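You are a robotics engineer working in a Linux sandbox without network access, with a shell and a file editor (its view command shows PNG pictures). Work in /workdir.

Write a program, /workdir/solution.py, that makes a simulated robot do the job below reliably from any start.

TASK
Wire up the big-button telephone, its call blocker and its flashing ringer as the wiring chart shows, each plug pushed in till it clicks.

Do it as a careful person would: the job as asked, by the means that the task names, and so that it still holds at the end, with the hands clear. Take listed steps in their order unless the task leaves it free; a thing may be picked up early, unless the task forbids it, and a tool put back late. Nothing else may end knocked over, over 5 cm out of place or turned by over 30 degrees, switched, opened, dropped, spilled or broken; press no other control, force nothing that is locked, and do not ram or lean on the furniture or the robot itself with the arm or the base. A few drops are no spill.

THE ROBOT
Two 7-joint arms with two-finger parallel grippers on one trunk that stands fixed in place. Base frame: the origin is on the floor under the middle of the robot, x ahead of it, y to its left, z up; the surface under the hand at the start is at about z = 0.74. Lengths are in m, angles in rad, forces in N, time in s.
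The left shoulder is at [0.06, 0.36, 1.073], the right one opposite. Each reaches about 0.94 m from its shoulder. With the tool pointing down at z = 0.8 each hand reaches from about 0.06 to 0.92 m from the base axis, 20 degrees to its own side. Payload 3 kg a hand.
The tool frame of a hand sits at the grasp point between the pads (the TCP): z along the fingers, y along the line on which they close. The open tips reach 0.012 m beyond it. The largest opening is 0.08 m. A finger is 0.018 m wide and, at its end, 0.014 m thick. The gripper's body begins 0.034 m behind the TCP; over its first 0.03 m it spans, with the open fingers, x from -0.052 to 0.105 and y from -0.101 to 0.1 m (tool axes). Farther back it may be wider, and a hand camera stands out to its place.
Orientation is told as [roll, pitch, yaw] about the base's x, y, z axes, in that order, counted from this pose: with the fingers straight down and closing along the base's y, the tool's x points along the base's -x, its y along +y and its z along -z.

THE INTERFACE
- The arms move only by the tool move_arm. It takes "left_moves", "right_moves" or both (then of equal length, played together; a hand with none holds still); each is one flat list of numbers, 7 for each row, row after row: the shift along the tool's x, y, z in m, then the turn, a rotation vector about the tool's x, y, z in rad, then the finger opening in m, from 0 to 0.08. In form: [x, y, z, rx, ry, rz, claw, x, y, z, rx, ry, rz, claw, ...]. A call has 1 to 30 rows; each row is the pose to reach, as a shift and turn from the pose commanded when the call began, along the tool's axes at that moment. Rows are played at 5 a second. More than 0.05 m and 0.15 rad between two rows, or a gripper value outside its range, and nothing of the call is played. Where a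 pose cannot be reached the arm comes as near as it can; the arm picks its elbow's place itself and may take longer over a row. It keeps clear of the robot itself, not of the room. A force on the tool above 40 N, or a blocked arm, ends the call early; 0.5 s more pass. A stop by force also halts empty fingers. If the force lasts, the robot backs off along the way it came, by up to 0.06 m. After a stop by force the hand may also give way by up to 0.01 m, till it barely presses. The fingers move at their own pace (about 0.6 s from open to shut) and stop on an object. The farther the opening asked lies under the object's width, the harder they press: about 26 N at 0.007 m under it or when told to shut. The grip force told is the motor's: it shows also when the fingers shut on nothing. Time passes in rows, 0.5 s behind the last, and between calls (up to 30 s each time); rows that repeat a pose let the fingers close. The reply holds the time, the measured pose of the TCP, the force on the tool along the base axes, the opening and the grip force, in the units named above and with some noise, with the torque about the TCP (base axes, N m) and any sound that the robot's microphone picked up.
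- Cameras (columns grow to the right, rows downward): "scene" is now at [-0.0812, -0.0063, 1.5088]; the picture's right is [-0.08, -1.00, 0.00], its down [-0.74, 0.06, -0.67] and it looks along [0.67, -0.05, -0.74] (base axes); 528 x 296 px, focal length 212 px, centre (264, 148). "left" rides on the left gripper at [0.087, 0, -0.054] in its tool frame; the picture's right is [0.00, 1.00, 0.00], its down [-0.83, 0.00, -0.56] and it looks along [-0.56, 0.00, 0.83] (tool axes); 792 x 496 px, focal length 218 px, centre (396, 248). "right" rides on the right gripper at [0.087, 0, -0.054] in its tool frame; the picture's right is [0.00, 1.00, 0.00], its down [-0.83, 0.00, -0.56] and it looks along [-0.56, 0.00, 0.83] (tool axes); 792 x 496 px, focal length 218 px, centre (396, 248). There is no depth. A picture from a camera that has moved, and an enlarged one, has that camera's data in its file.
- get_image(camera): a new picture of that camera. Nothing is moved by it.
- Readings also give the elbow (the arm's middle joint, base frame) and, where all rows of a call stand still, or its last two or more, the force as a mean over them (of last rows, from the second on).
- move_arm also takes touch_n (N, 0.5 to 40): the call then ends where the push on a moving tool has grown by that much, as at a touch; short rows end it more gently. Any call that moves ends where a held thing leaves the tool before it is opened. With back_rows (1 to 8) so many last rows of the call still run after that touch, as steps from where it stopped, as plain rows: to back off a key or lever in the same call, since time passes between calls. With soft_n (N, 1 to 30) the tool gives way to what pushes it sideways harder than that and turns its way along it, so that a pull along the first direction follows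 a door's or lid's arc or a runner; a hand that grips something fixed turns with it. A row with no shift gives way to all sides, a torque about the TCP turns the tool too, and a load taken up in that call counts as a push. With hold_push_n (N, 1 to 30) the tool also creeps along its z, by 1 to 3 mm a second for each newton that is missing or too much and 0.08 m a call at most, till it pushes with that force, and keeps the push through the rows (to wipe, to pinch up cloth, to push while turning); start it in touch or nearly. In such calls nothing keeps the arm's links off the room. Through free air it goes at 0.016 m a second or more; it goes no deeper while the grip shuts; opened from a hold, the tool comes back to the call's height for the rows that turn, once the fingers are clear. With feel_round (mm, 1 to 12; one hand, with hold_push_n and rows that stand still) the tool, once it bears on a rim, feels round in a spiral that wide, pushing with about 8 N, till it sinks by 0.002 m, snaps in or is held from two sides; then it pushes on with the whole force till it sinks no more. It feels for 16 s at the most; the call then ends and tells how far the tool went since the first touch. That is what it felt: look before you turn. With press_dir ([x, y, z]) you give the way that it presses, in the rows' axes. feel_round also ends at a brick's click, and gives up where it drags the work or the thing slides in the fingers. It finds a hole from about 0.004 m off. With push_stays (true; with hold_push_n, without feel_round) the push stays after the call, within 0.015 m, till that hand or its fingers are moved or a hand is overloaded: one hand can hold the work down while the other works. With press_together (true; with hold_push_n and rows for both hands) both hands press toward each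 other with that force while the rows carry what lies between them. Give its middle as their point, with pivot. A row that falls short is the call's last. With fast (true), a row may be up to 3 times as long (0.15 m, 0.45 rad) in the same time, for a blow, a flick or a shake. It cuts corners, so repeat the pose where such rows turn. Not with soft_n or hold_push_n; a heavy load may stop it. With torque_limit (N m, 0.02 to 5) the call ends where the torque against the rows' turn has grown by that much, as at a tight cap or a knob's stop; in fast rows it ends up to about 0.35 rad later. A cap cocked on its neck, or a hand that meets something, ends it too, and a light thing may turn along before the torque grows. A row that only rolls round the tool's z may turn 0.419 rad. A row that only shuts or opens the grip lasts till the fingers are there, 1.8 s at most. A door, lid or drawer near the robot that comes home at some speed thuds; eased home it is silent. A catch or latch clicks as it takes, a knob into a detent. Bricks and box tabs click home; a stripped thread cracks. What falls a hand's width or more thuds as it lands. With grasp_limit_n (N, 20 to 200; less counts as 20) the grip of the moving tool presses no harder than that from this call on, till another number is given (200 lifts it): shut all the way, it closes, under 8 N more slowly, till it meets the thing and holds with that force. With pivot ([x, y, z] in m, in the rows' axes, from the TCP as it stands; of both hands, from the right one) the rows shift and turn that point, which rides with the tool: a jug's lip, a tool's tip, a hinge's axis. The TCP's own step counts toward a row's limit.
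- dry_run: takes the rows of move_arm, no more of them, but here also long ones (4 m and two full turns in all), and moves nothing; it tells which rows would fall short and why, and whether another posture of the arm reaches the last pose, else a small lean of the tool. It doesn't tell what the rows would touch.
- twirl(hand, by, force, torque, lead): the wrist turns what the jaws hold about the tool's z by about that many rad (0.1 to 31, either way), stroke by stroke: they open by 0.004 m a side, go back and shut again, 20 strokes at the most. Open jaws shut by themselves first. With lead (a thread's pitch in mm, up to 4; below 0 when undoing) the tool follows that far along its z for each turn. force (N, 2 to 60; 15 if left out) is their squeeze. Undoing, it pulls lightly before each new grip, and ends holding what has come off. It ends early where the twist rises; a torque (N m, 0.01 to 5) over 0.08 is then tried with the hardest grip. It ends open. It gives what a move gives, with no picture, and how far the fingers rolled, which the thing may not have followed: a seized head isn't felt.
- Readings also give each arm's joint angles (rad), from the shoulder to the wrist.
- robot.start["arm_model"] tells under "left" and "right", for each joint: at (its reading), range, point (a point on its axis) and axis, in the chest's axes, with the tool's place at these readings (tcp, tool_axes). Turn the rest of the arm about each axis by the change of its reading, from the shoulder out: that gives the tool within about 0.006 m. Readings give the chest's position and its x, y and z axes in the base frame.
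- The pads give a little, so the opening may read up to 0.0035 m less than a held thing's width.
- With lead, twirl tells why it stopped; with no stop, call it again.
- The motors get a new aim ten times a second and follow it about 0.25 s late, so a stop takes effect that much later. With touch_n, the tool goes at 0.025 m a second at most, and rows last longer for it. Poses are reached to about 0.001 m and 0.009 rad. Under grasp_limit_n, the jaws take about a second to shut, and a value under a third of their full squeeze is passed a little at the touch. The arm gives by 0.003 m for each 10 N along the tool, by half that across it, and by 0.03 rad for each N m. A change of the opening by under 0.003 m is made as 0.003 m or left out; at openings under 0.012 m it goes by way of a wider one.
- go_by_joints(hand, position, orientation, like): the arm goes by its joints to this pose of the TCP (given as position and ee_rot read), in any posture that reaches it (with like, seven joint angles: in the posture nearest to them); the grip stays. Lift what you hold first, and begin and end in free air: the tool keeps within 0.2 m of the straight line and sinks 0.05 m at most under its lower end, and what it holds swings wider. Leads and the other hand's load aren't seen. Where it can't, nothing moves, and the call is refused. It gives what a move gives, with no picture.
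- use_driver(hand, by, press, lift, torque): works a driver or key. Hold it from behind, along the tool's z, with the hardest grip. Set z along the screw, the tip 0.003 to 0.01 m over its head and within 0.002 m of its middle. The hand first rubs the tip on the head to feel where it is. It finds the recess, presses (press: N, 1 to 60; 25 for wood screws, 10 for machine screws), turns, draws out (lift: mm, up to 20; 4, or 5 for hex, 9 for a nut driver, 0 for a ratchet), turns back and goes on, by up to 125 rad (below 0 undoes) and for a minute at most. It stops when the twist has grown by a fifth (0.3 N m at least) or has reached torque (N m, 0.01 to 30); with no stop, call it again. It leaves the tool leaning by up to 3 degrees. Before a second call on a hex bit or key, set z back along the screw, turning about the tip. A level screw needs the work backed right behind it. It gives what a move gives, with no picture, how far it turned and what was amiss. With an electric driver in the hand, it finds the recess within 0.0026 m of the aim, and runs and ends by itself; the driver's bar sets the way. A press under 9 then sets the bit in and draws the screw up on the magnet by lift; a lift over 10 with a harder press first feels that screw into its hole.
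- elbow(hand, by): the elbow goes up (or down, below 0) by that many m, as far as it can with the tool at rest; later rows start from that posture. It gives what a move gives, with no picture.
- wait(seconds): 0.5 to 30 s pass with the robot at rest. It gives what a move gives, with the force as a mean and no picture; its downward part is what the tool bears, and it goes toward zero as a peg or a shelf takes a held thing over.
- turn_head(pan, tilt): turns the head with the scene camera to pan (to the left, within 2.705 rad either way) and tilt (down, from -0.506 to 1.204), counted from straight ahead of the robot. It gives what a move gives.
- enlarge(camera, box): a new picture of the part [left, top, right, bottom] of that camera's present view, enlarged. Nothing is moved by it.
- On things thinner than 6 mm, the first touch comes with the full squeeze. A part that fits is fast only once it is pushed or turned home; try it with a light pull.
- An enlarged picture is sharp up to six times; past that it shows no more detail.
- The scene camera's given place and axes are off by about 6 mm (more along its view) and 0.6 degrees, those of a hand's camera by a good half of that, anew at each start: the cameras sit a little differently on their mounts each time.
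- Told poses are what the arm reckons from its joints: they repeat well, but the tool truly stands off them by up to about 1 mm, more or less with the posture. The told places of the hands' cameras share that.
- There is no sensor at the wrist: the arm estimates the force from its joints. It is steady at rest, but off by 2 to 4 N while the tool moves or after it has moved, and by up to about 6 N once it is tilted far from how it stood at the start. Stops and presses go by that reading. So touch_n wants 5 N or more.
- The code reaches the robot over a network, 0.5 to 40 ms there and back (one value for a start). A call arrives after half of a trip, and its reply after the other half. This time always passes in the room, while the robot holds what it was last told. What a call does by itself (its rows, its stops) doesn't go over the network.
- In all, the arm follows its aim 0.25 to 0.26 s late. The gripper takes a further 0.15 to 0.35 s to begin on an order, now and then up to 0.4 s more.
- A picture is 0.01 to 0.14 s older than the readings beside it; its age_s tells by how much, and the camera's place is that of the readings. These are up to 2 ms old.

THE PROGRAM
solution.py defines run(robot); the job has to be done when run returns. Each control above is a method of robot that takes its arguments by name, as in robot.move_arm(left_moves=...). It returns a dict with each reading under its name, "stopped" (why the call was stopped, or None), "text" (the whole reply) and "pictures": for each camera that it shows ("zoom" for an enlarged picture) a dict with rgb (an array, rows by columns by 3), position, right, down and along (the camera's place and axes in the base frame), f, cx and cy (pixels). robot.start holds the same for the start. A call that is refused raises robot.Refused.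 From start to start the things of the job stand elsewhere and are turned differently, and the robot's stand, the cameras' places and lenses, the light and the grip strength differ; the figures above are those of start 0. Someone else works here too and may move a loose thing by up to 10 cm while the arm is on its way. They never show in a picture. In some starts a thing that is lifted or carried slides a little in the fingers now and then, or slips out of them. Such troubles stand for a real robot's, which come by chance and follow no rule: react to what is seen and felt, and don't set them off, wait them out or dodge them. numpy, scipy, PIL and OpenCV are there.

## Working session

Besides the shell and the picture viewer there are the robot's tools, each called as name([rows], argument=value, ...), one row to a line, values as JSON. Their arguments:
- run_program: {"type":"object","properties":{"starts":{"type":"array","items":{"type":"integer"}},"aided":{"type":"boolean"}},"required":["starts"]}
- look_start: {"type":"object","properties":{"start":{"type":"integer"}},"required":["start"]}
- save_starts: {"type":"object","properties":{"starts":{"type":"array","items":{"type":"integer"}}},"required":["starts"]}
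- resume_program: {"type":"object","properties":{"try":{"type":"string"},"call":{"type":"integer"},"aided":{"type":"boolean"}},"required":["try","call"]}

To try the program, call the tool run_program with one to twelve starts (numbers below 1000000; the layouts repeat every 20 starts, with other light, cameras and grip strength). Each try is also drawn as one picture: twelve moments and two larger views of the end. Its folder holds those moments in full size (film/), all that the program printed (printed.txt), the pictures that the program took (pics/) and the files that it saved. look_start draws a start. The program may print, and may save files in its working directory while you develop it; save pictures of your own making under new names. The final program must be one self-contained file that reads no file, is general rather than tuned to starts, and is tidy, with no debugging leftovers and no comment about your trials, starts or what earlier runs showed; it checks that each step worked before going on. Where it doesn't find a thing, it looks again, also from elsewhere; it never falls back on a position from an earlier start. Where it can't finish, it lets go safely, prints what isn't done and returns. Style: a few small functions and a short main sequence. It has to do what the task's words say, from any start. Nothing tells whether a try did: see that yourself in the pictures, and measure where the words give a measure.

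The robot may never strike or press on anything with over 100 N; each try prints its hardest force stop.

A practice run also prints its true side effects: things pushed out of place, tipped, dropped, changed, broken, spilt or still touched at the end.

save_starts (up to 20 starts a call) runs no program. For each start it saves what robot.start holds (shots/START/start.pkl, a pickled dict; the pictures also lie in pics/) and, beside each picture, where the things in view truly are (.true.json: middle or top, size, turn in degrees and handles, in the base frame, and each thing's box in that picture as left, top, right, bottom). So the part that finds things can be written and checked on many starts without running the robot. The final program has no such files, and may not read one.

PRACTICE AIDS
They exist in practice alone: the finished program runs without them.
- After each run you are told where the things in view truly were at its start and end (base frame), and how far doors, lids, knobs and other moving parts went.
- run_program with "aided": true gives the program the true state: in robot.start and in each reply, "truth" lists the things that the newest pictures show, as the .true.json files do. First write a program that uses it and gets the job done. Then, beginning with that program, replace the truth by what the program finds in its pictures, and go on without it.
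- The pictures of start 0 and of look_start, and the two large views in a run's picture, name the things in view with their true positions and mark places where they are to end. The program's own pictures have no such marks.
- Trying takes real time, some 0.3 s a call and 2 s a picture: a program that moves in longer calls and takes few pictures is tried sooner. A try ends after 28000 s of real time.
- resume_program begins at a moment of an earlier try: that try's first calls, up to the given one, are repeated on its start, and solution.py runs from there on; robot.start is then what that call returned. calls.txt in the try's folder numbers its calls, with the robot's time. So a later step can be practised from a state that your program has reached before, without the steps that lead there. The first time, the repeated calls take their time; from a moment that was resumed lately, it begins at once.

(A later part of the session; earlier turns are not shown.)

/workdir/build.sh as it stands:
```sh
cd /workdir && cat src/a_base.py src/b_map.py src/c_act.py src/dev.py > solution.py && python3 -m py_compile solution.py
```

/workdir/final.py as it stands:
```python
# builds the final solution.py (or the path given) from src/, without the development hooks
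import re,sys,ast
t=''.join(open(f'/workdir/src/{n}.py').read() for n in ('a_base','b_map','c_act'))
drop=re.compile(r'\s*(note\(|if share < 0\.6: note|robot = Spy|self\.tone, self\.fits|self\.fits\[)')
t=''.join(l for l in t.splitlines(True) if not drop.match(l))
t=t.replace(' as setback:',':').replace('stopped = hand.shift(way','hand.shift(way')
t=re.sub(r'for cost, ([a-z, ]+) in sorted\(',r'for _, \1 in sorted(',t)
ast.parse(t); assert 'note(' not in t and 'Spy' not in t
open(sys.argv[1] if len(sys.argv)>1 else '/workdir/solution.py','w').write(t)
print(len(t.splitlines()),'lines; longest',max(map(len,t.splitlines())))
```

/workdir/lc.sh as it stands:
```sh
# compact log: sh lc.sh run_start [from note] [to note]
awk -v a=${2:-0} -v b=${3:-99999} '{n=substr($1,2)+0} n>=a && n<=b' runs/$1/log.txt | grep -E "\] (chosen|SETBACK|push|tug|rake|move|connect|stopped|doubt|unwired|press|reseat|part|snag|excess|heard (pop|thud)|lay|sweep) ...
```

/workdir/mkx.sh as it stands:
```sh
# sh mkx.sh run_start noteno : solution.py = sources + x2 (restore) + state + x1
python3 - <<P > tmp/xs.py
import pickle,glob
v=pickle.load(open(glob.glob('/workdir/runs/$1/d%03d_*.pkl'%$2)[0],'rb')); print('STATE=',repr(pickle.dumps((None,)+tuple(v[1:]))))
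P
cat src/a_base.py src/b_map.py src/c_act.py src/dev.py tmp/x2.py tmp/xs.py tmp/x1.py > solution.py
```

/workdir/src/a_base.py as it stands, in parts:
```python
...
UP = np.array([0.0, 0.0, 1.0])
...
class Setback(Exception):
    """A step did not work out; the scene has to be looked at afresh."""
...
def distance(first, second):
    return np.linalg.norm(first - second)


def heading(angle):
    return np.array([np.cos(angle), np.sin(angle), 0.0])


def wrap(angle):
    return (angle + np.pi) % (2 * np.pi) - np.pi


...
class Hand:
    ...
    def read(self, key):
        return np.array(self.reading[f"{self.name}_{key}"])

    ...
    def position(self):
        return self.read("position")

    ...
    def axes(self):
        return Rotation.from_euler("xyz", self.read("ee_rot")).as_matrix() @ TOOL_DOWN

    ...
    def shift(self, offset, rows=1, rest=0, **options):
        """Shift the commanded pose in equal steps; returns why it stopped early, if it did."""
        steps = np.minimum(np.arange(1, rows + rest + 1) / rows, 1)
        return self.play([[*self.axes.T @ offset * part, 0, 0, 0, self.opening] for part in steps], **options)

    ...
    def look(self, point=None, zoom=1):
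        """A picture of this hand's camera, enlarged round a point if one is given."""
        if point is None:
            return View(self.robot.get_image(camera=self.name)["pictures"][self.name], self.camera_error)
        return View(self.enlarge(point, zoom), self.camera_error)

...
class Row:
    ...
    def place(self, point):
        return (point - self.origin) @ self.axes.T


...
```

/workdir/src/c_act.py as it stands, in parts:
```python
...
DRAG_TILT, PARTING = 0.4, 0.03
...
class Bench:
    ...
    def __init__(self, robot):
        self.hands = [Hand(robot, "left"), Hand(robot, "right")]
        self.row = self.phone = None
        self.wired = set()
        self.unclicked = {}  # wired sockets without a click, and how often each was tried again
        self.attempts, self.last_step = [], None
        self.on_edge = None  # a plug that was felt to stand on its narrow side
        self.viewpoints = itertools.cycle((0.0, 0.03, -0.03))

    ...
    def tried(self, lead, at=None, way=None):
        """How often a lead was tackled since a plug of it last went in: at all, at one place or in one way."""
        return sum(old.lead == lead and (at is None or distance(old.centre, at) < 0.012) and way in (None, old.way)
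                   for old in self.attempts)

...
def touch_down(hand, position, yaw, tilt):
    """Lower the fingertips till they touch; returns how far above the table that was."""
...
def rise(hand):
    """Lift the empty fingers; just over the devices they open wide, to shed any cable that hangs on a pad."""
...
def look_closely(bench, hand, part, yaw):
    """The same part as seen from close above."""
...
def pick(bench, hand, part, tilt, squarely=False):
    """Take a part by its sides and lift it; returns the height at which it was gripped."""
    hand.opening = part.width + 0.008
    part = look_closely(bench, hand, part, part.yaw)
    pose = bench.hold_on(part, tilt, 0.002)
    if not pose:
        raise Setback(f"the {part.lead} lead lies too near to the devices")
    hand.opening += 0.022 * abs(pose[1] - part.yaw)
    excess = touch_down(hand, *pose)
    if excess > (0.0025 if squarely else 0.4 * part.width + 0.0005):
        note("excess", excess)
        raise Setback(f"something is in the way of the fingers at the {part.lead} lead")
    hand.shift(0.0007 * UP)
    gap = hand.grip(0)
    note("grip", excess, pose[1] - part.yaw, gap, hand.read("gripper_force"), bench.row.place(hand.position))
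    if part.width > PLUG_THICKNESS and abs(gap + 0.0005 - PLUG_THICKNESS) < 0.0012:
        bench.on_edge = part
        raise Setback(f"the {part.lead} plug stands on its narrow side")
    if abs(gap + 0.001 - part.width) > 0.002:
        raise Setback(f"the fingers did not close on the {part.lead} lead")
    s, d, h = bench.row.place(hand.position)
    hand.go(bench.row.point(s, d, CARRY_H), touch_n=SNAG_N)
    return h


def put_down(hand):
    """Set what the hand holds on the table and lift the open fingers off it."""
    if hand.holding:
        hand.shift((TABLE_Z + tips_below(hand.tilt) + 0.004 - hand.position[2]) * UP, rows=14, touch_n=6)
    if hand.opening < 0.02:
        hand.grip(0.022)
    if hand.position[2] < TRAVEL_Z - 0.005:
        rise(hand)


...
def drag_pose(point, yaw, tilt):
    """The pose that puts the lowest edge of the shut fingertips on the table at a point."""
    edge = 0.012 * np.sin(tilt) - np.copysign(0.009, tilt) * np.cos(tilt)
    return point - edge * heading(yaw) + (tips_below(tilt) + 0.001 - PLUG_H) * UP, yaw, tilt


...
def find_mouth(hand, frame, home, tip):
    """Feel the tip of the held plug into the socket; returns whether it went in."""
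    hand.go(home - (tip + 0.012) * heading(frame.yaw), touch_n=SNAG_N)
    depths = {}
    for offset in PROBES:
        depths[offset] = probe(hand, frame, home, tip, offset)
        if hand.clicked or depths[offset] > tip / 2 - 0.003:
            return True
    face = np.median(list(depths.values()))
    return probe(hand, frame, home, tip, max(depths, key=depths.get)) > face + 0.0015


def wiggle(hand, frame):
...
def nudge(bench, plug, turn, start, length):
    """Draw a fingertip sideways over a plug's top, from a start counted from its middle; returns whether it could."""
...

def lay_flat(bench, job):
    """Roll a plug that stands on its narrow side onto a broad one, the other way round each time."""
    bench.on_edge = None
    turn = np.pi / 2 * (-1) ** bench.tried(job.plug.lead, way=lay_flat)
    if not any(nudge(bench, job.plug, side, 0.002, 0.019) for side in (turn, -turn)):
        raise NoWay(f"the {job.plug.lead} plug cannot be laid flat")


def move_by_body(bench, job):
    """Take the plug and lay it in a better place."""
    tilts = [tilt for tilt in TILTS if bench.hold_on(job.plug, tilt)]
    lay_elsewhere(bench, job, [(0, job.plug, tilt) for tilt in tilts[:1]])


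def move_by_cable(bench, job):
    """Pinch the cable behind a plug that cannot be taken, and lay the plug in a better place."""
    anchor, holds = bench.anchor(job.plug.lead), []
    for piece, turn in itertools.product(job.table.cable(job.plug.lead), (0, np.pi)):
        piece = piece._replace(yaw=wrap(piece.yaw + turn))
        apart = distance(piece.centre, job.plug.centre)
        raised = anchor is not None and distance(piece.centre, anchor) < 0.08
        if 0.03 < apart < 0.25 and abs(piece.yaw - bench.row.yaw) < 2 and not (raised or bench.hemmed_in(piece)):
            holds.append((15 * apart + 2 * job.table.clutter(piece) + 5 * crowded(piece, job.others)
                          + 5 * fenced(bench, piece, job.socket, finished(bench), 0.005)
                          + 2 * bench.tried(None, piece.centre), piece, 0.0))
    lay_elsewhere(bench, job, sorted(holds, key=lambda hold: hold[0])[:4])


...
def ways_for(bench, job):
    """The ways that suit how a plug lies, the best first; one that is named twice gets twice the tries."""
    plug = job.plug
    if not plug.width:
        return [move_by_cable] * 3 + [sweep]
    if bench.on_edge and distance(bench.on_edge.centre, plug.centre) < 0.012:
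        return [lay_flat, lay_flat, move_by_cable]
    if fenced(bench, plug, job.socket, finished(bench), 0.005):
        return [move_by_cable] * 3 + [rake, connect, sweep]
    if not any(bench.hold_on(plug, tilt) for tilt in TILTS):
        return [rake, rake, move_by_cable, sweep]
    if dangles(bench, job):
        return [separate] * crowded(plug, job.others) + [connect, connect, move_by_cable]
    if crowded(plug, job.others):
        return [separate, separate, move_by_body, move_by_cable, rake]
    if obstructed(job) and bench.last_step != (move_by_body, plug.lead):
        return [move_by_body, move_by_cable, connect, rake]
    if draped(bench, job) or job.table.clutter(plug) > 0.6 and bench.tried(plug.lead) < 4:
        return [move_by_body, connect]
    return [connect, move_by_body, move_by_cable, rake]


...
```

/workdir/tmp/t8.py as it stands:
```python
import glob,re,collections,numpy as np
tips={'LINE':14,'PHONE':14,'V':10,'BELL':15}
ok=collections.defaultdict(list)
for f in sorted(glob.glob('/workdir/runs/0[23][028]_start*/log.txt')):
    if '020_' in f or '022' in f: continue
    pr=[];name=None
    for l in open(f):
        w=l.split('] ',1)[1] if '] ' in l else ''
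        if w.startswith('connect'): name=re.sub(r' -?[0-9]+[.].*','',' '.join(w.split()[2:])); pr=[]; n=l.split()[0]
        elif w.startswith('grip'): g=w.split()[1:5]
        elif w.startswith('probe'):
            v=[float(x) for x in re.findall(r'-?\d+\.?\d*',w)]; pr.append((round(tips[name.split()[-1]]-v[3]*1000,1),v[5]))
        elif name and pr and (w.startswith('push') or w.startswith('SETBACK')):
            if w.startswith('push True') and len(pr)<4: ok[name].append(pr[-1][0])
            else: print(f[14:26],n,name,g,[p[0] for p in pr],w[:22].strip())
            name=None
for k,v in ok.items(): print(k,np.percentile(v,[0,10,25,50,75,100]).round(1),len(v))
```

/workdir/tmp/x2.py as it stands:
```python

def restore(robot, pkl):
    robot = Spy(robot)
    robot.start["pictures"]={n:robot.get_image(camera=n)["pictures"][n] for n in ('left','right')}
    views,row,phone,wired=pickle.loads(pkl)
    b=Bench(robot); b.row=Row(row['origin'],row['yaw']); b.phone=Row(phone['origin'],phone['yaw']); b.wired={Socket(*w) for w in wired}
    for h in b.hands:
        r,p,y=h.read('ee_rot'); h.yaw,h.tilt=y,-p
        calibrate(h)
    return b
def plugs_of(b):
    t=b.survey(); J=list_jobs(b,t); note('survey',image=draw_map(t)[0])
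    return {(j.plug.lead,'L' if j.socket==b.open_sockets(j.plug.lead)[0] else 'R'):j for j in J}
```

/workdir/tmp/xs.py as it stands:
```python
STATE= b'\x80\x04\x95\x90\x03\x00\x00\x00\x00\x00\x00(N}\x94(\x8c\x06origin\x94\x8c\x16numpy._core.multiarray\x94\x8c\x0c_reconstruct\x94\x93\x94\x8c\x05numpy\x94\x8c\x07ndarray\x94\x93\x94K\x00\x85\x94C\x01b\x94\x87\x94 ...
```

View /workdir/tmp/v.png

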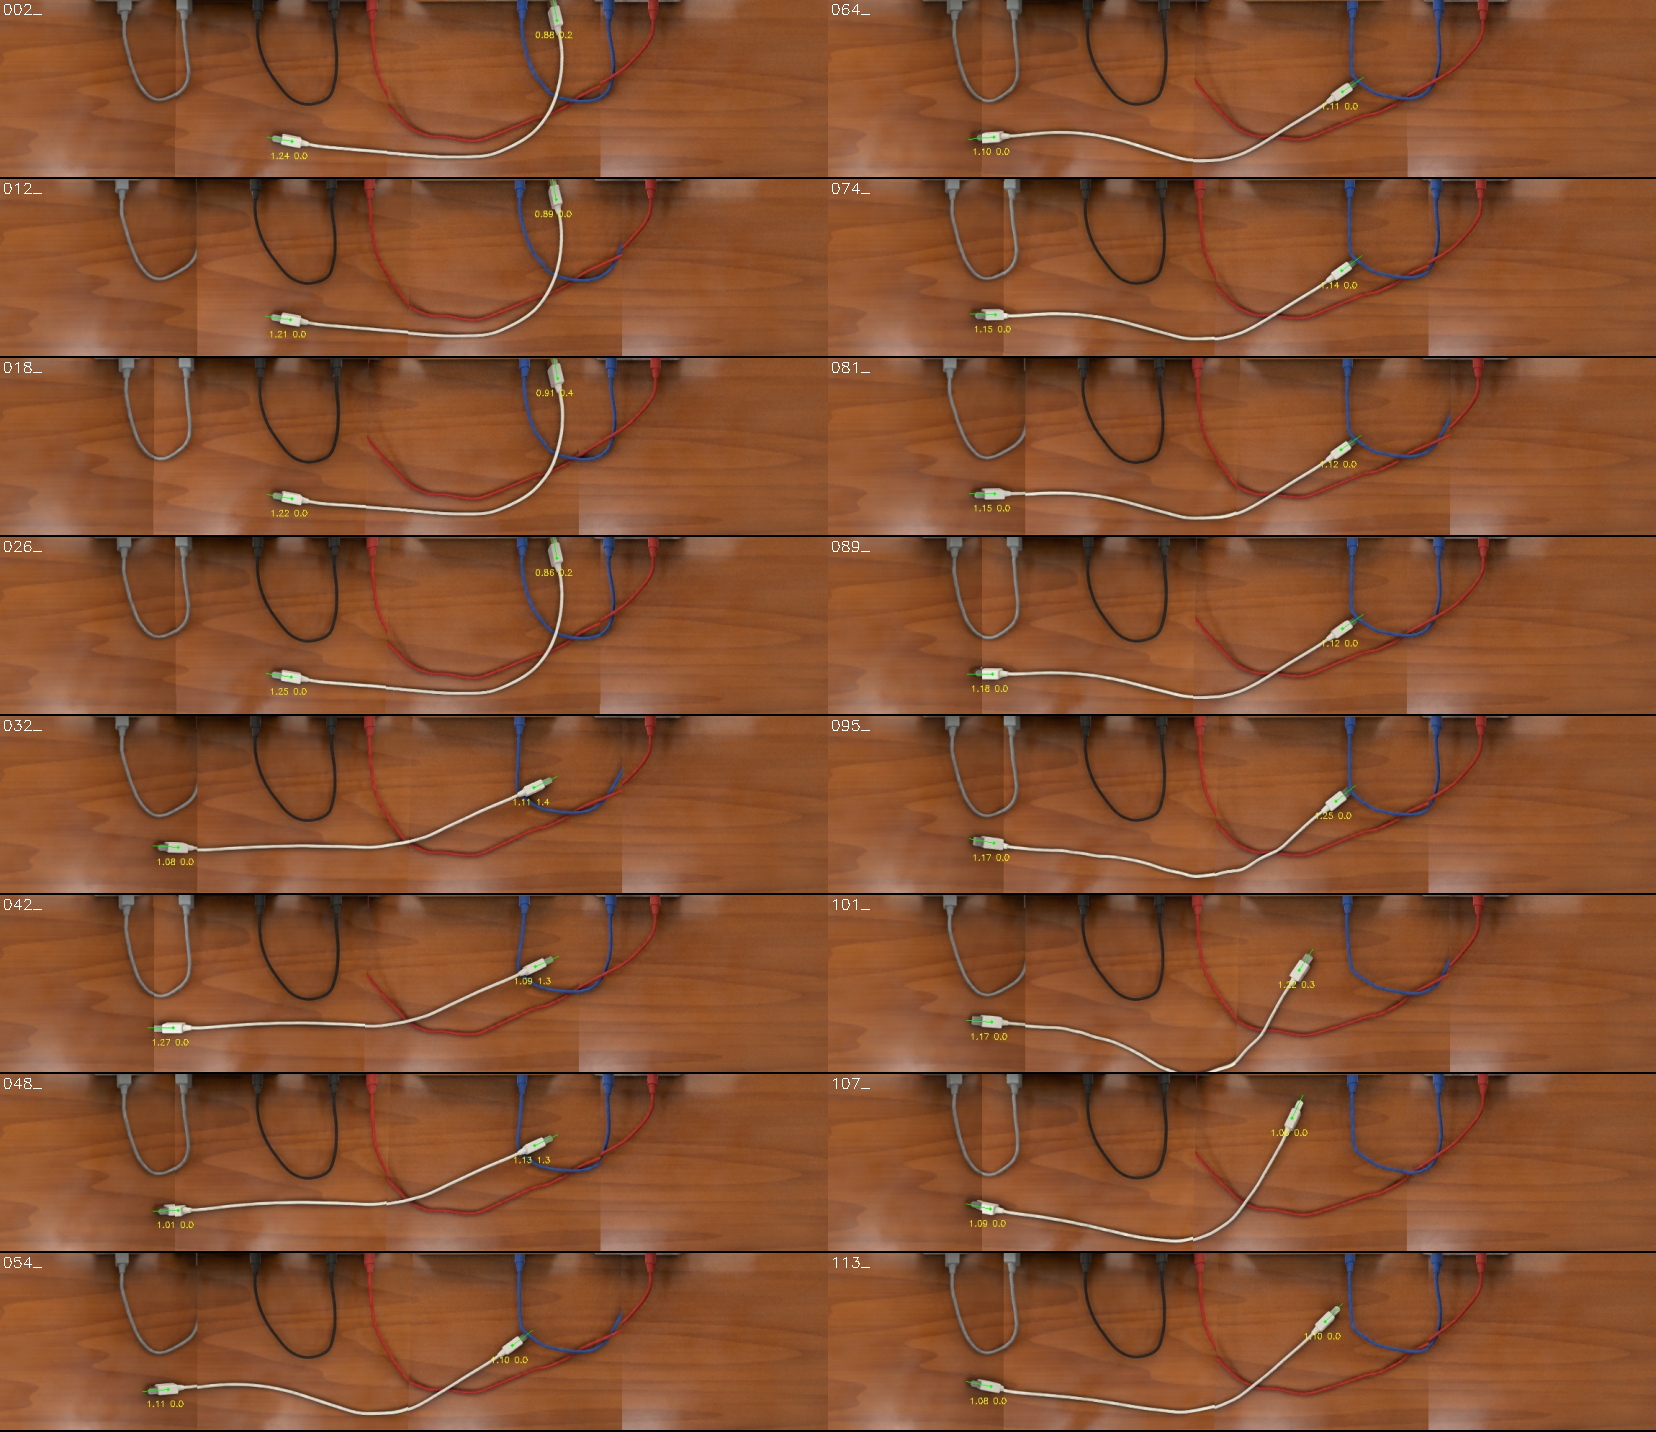

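```bash
cd /workdir && cp tmp/x1.py tmp/x1_loop.py; cat > tmp/x1.py <<'P'
def run(robot):
    b=restore(robot,STATE); h=b.hands[0]
    plug=plugs_of(b)['white','L'].plug
    rows=[]
    for turn,start,length in ((1,0.002,0.02),(1,0.0,0.032),(-1,0.002,0.02),(-1,0.0,0.032)):
        turn*=np.pi/2
        aside=heading(plug.yaw+turn); yaw=b.row.yaw+wrap(2*(plug.yaw+turn-b.row.yaw))/2; tilt=-DRAG_TILT*(aside@heading(yaw))
        plug=look_closely(b,h,plug,yaw); h.opening=0
        e=touch_down(h,*drag_pose(plug.centre+start*aside,yaw,tilt)); ims=[]; zs=[]
        def shot(): ims.append(cv2.resize(h.look(plug.centre,5).rgb,(280,175))); zs.append(round(1000*(h.position[2]-.74),1))
        shot()
        for k in range(4):
            h.shift(length/4*aside,rows=4,hold_push_n=4,press_dir=(h.axes.T@-UP).tolist()); shot()
        h.shift(0.012*UP,rows=2); shot(); rise(h)
        rows.append(np.hstack(ims))
        try: pick(b,h,look_closely(b,h,plug,plug.yaw),0.12); r='flat'
        except Setback as x: r=x
        put_down(h)
        print(round(turn),round(tilt,1),round(e,4),[float(z) for z in zs],b.row.place(plug.centre),r)
        cv2.imwrite('roll.jpg',np.vstack(rows)[...,::-1])
P
sh mkx.sh 033_start151 353
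```

```text
(no output)
```

resume_program(try="033_start151", call=1277)

```text
start 151: the program ran to its end; ended at 2121 s after 155 calls; force stops 1, the hardest at 43 N; side effects: none; picture: runs/035_start151/film.png
truly, at the start (base frame, m): grey telephone lead middle [0.62, 0.225, 0.743]; grey lead plug middle [0.595, 0.376, 0.746], turned 6.0 degrees; grey lead plug middle [0.653, 0.075, 0.746], turned -168.0 degrees; white telephone lead middle [0.569, 0.014, 0.743]; white lead plug middle [0.495, 0.261, 0.746], turned 12.0 degrees; white lead plug middle [0.651, -0.231, 0.746], turned -164.0 degrees; blue telephone lead middle [0.56, -0.165, 0.743]; blue lead plug middle [0.534, 0.001, 0.746], turned 14.0 degrees; blue lead plug middle [0.566, -0.333, 0.746], turned 179.0 degrees; black telephone lead middle [0.632, 0.021, 0.743]; black lead plug middle [0.633, 0.177, 0.746], turned -4.0 degrees; black lead plug middle [0.638, -0.135, 0.746], turned -178.0 degrees; red telephone lead middle [0.563, -0.03, 0.744]; red lead plug middle [0.596, 0.272, 0.746], turned -6.0 degrees; red lead plug middle [0.526, -0.332, 0.746], turned 177.0 degrees; big-button telephone handset middle [0.773, -0.114, 0.815], turned -87.0 degrees
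truly, at the end (base frame, m): grey telephone lead middle [0.559, 0.389, 0.756]; grey lead plug middle [0.637, 0.45, 0.77], turned -87.0 degrees; grey lead plug middle [0.643, 0.346, 0.77], turned -87.0 degrees; white telephone lead middle [0.491, -0.032, 0.747]; white lead plug middle [0.455, 0.207, 0.747], turned -54.0 degrees; white lead plug middle [0.656, -0.154, 0.748], turned -168.0 degrees; blue telephone lead middle [0.584, -0.183, 0.756]; blue lead plug middle [0.666, -0.105, 0.77], turned -87.0 degrees; blue lead plug middle [0.672, -0.241, 0.77], turned -87.0 degrees; black telephone lead middle [0.566, 0.195, 0.76]; black lead plug middle [0.646, 0.254, 0.77], turned -87.0 degrees; black lead plug middle [0.65, 0.159, 0.77], turned -87.0 degrees; red telephone lead middle [0.543, -0.082, 0.752]; red lead plug middle [0.653, 0.111, 0.77], turned 93.0 degrees; red lead plug middle [0.673, -0.297, 0.77], turned 92.0 degrees; big-button telephone handset middle [0.774, -0.114, 0.815], turned -87.0 degrees
2 0.4 0.0155 [30.5, 30.3, 29.2, 27.6, 26.1, 37.6] [0.239  0.1936 0.006 ] the white plug stands on its narrow side
2 0.4 0.0151 [30.1, 31.3, 31.7, 29.6, 25.5, 36.8] [0.237  0.1981 0.006 ] the white plug stands on its narrow side
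-2 -0.4 0.0148 [29.8, 30.1, 30.5, 30.4, 28.7, 40.5] [0.234  0.2032 0.006 ] the white plug stands on its narrow side
-2 -0.4 0.0148 [29.8, 30.7, 30.7, 27.2, 21.6, 33.1] [0.235  0.2042 0.006 ] the white plug stands on its narrow side
```

View /workdir/runs/035_start151/roll.jpg

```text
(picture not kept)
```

```bash
cd /workdir && python3 - <<'P'
p='src/c_act.py'; t=open(p).read()
old=t[t.index('def lay_flat(bench'):t.index('def move_by_body')]
t=t.replace(old,'''def lay_flat(bench, plug):
    """Roll a plug that stands on its narrow side; the tries to connect it so far do not count against that way."""
    bench.attempts = [old._replace(way=None) if old.way is connect else old for old in bench.attempts]
    turn = np.pi / 2 * (-1) ** (bench.tried(plug.lead) // 2)
    if not nudge(bench, plug, turn, 0, 0.022):
        nudge(bench, plug, -turn, 0, 0.022)


''')
t=t.replace('''        bench.on_edge = part
        raise Setback(f"the {part.lead} plug stands on its narrow side")''','''        put_down(hand)
        lay_flat(bench, part)
        raise Setback(f"the {part.lead} plug stood on its narrow side")''')
t=t.replace('''        self.on_edge = None  # a plug that was felt to stand on its narrow side
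''','')
t=t.replace('''    if bench.on_edge and distance(bench.on_edge.centre, plug.centre) < 0.012:
        return [lay_flat, lay_flat, move_by_cable]
''','')
assert 'on_edge' not in t
open(p,'w').write(t)
P
cp tmp/x1_loop.py tmp/x1.py; sh mkx.sh 033_start151 353
```

```text
(no output)
```

resume_program(try="033_start151", call=1277)

```text
start 151: the program ran to its end; ended at 2721 s after 533 calls; force stops 1, the hardest at 40 N; side effects: none; picture: runs/036_start151/film.png
truly, at the start (base frame, m): grey telephone lead middle [0.62, 0.225, 0.743]; grey lead plug middle [0.595, 0.376, 0.746], turned 6.0 degrees; grey lead plug middle [0.653, 0.075, 0.746], turned -168.0 degrees; white telephone lead middle [0.569, 0.014, 0.743]; white lead plug middle [0.495, 0.261, 0.746], turned 12.0 degrees; white lead plug middle [0.651, -0.231, 0.746], turned -164.0 degrees; blue telephone lead middle [0.56, -0.165, 0.743]; blue lead plug middle [0.534, 0.001, 0.746], turned 14.0 degrees; blue lead plug middle [0.566, -0.333, 0.746], turned 179.0 degrees; black telephone lead middle [0.632, 0.021, 0.743]; black lead plug middle [0.633, 0.177, 0.746], turned -4.0 degrees; black lead plug middle [0.638, -0.135, 0.746], turned -178.0 degrees; red telephone lead middle [0.563, -0.03, 0.744]; red lead plug middle [0.596, 0.272, 0.746], turned -6.0 degrees; red lead plug middle [0.526, -0.332, 0.746], turned 177.0 degrees; big-button telephone handset middle [0.773, -0.114, 0.815], turned -87.0 degrees
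truly, at the end (base frame, m): grey telephone lead middle [0.559, 0.389, 0.756]; grey lead plug middle [0.637, 0.45, 0.77], turned -87.0 degrees; grey lead plug middle [0.643, 0.346, 0.77], turned -87.0 degrees; white telephone lead middle [0.543, 0.132, 0.754]; white lead plug middle [0.645, 0.3, 0.77], turned -86.0 degrees; white lead plug middle [0.662, -0.015, 0.77], turned -87.0 degrees; blue telephone lead middle [0.584, -0.174, 0.759]; blue lead plug middle [0.666, -0.104, 0.77], turned -88.0 degrees; blue lead plug middle [0.672, -0.241, 0.77], turned -87.0 degrees; black telephone lead middle [0.566, 0.195, 0.76]; black lead plug middle [0.646, 0.254, 0.77], turned -87.0 degrees; black lead plug middle [0.65, 0.159, 0.77], turned -87.0 degrees; red telephone lead middle [0.544, -0.081, 0.752]; red lead plug middle [0.653, 0.111, 0.77], turned 93.0 degrees; red lead plug middle [0.673, -0.297, 0.77], turned 92.0 degrees; big-button telephone handset middle [0.774, -0.114, 0.815], turned -87.0 degrees
Done: all ten plugs have clicked in.
```

```bash
cd /workdir; sh lc.sh 036_start151; python3 tmp/t8.py 2>/dev/null | grep -c .; sed -i "s/0\[23\]\[028\]_start/033_start/" tmp/t8.py; python3 tmp/t8.py | grep 033_; sh lc.sh 033_start157 | grep -E "thud|N"; grep snag runs/033_*/log.txt | grep -v 147 | cut -c10-200
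```

```text
[3c14] white .24 .196 1.4 |connect l call blocker PHONE .12 |part white 0 .4 |SETBACK the white plug stood on its narrow sid
[17c58] white .237 .200 1.4 |connect l call blocker PHONE .12 |part white 0 -.4 |SETBACK the white plug stood on its narrow sid
[30c101] white .238 .201 1.4 |connect l call blocker PHONE .12 |part white 0 -.4 |SETBACK the white plug stood on its narrow sid
[43c144] white .608 .028 0.1 |tug 3.856 [.544 .202] [.369 .192] -.5 |excess .003 |INWAY
[50c166] white .237 .200 1.4 |connect l call blocker PHONE .12 |part white 0 .4 |SETBACK the white plug stood on its narrow sid
[64c211] white .237 .205 1.5 |connect l call blocker PHONE .12 |part white 0 -.4 |SETBACK the white plug stood on its narrow sid
[77c254] white .608 .027 0.1 |tug 3.833 [.556 .193] [.382 .191] -.5 |excess .003 |INWAY
[84c276] white .607 .029 0.1 |tug 3.711 [.572 .182] [.472 .223] .0 |excess .003 |INWAY
[91c298] white .235 .204 1.4 |connect l call blocker PHONE .12 |part white 0 .4 |row 2 (left hand): 40 N |drag .014 True |SETBACK the white plug stood on its narrow sid
[106c342] white .609 .027 0.1 |tug 4.093 [.526 .211] [.348 .191] -.5
[112c369] white .076 .208 1.7 |connect l call blocker PHONE .12 |part white 0 -.4 |SETBACK the white plug stood on its narrow sid
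[125c412] white .071 .199 1.7 |connect l call blocker PHONE .12 |OK
[137c458] white .567 .094 -1.0 |tug 1.272 [.532 .114 ] [.482 .143] .0
[143c484] white .516 .109 -0.9 |connect r telephone LINE .12 |OK
38
033_start140 [48 call blocker LINE ['0.0021', '0.0', '0.0144', '45.0'] [0.8, 3.0, 0.6, 0.6, 0.8, 5.8] push True 0 -0.0347 [
033_start140 [95 power block 6 V ['0.0005', '0.0', '0.0112', '44.6'] [3.4] push False 2 -0.0381 [
033_start140 [146 telephone LINE ['0.0003', '0.0', '0.0141', '45.0'] [8.2] push False 2 -0.0376 [
033_start140 [175 flashing ringer 9 V ['0.0005', '0.0', '0.0108', '44.3'] [-6.1, 0.0, 0.7, 0.2, -7.5, 0.2, 0.1, 0.2, 0.2, -0.1] SETBACK the plug did n
033_start140 [197 flashing ringer 9 V ['0.0004', '0.0', '0.011', '44.9'] [0.2, -1.0, 0.0, 0.3, 2.8] push True 0 -0.038 [1.
033_start140 [220 power block 9 V ['0.0007', '0.0', '0.011', '45.1'] [1.6, 1.4, 1.7, 1.0, 2.6] push True 0 -0.0356 [-
033_start143 [112 telephone BELL ['0.0001', '0.0', '0.0109', '35.6'] [10.1] push False 2 -0.0046 [
033_start144 [143 flashing ringer BELL ['-0.0004', '0.0', '0.0118', '25.5'] [9.4] push False 2 -0.0302 [
033_start146 [165 telephone LINE ['0.0002', '0.0', '0.014', '44.2'] [8.0] push False 2 -0.0261 [
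033_start147 [75 call blocker LINE ['-0.0007', '0.0', '0.0142', '43.8'] [4.3] push False 2 -0.0398 [
033_start147 [100 call blocker LINE ['0.0032', '0.25', '0.0142', '44.0'] [3.5, 2.8, 5.9] push False 2 -0.0374 [
033_start147 [188 telephone BELL ['-0.0004', '0.0', '0.011', '43.6'] [11.1] push False 2 -0.0211 [
033_start148 [147 telephone LINE ['-0.0002', '0.0', '0.0141', '37.3'] [8.6] push False 2 -0.0268 [
033_start152 [126 call blocker PHONE ['0.0', '0.0', '0.0144', '28.9'] [3.4, 2.6, 1.6, 1.5, 1.3, 2.0, 1.4, 1.2, 1.4, 3.5] push True 0 -0.0312 [
033_start156 [103 flashing ringer BELL ['-0.001', '0.0', '0.0113', '28.3'] [-0.4, -3.7, -0.6, 4.3, -0.6, -0.5, -0.6, -0.4, -0.4, -5.7] SETBACK the plug did n
[35c124] red* .047 .095 1.4 |move 1.415 [.047 .095] [.122 .142] .0 |row 11 (left hand): 40 N
[42c150] grey .076 .059 0.9 |connect l line terminal LINE .12 |OK
[60c226] grey .223 .124 -1.3 |connect l call blocker LINE .12 |OK
[84c322] black .309 .314 3.1 |tug 5.028 [.313 .227] [.314 .177] -1.1 |heard thud
[155c599] white .057 .196 1.6 |connect l call blocker PHONE .12 |OK
[167c639] white .564 .177 -1.4 |connect r telephone LINE .12 |OK
[200c764] red .196 .141 1.7 |connect r power block 9 V .12 |excess .004 |INWAY
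start140/log.txt:[192 c785] snag None [ 0.0754 -0.0028 -0.0629] [ 0.5203 -0.4718  0.877 ] [ 1.  -2.5  0.7] [-2.793 -0.478  2.318  2.15  -2.25  -0.567  2.054]
start148/log.txt:[168 c659] snag None [-0.0405  0.0071  0.0152] [ 0.5104 -0.5087  0.7943] [-0.1 -0.8  0.9] [-2.862 -0.688  2.288  2.313 -1.559 -0.567  1.381]
start148/log.txt:[170 c668] snag None [ 0.0652 -0.0067 -0.059 ] [ 0.4871 -0.5049  0.8818] [ 1.4 -0.6  2.4] [-2.838 -0.436  2.281  2.201 -2.307 -0.574  2.068]
start154/log.txt:[60 c227] snag stopped in row 3 ( [-0.0064  0.0005  0.0009] [0.7479 0.2465 0.7789] [-3.2  0.1  0.2] [ 0.023  0.826  0.154  1.67  -0.239  0.541  0.3  ]
start156/log.txt:[216 c837] snag None [-0.0017  0.     -0.0327] [ 0.5675 -0.3449  0.8323] [-1.9 -0.9 -0.9] [-2.389 -0.707  2.169  2.152 -1.831 -0.569  2.058]
start157/log.txt:[196 c749] snag stopped in row 1 ( [0.0595 0.0193 0.0002] [0.5496 0.1129 0.8055] [ 6.   3.  -1.1] [ 1.059  0.555 -0.543  2.176  0.314  0.552  1.768]
```

```bash
cd /workdir && python3 - <<'P'
p='src/c_act.py'; t=open(p).read()
old='''        if hand.clicked or depths[offset] > tip / 2 - 0.003:
            return True
    face = np.median(list(depths.values()))
'''
assert old in t
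t=t.replace(old,'''        face = np.median(list(depths.values()))
        if hand.clicked or depths[offset] > np.clip(face + 0.003, 0.002, tip / 2 - 0.003):
            return True
''')
assert "0.03 < apart < 0.25" in t
t=t.replace("0.03 < apart < 0.25","0.03 < apart < 0.32")
open(p,'w').write(t)
P
sh build.sh && python3 -c "import ast;ast.parse(open('solution.py').read())" && cp solution.py tmp/solution_037.py && python3 final.py tmp/final.py
```

```text
1232 lines; longest 122
```

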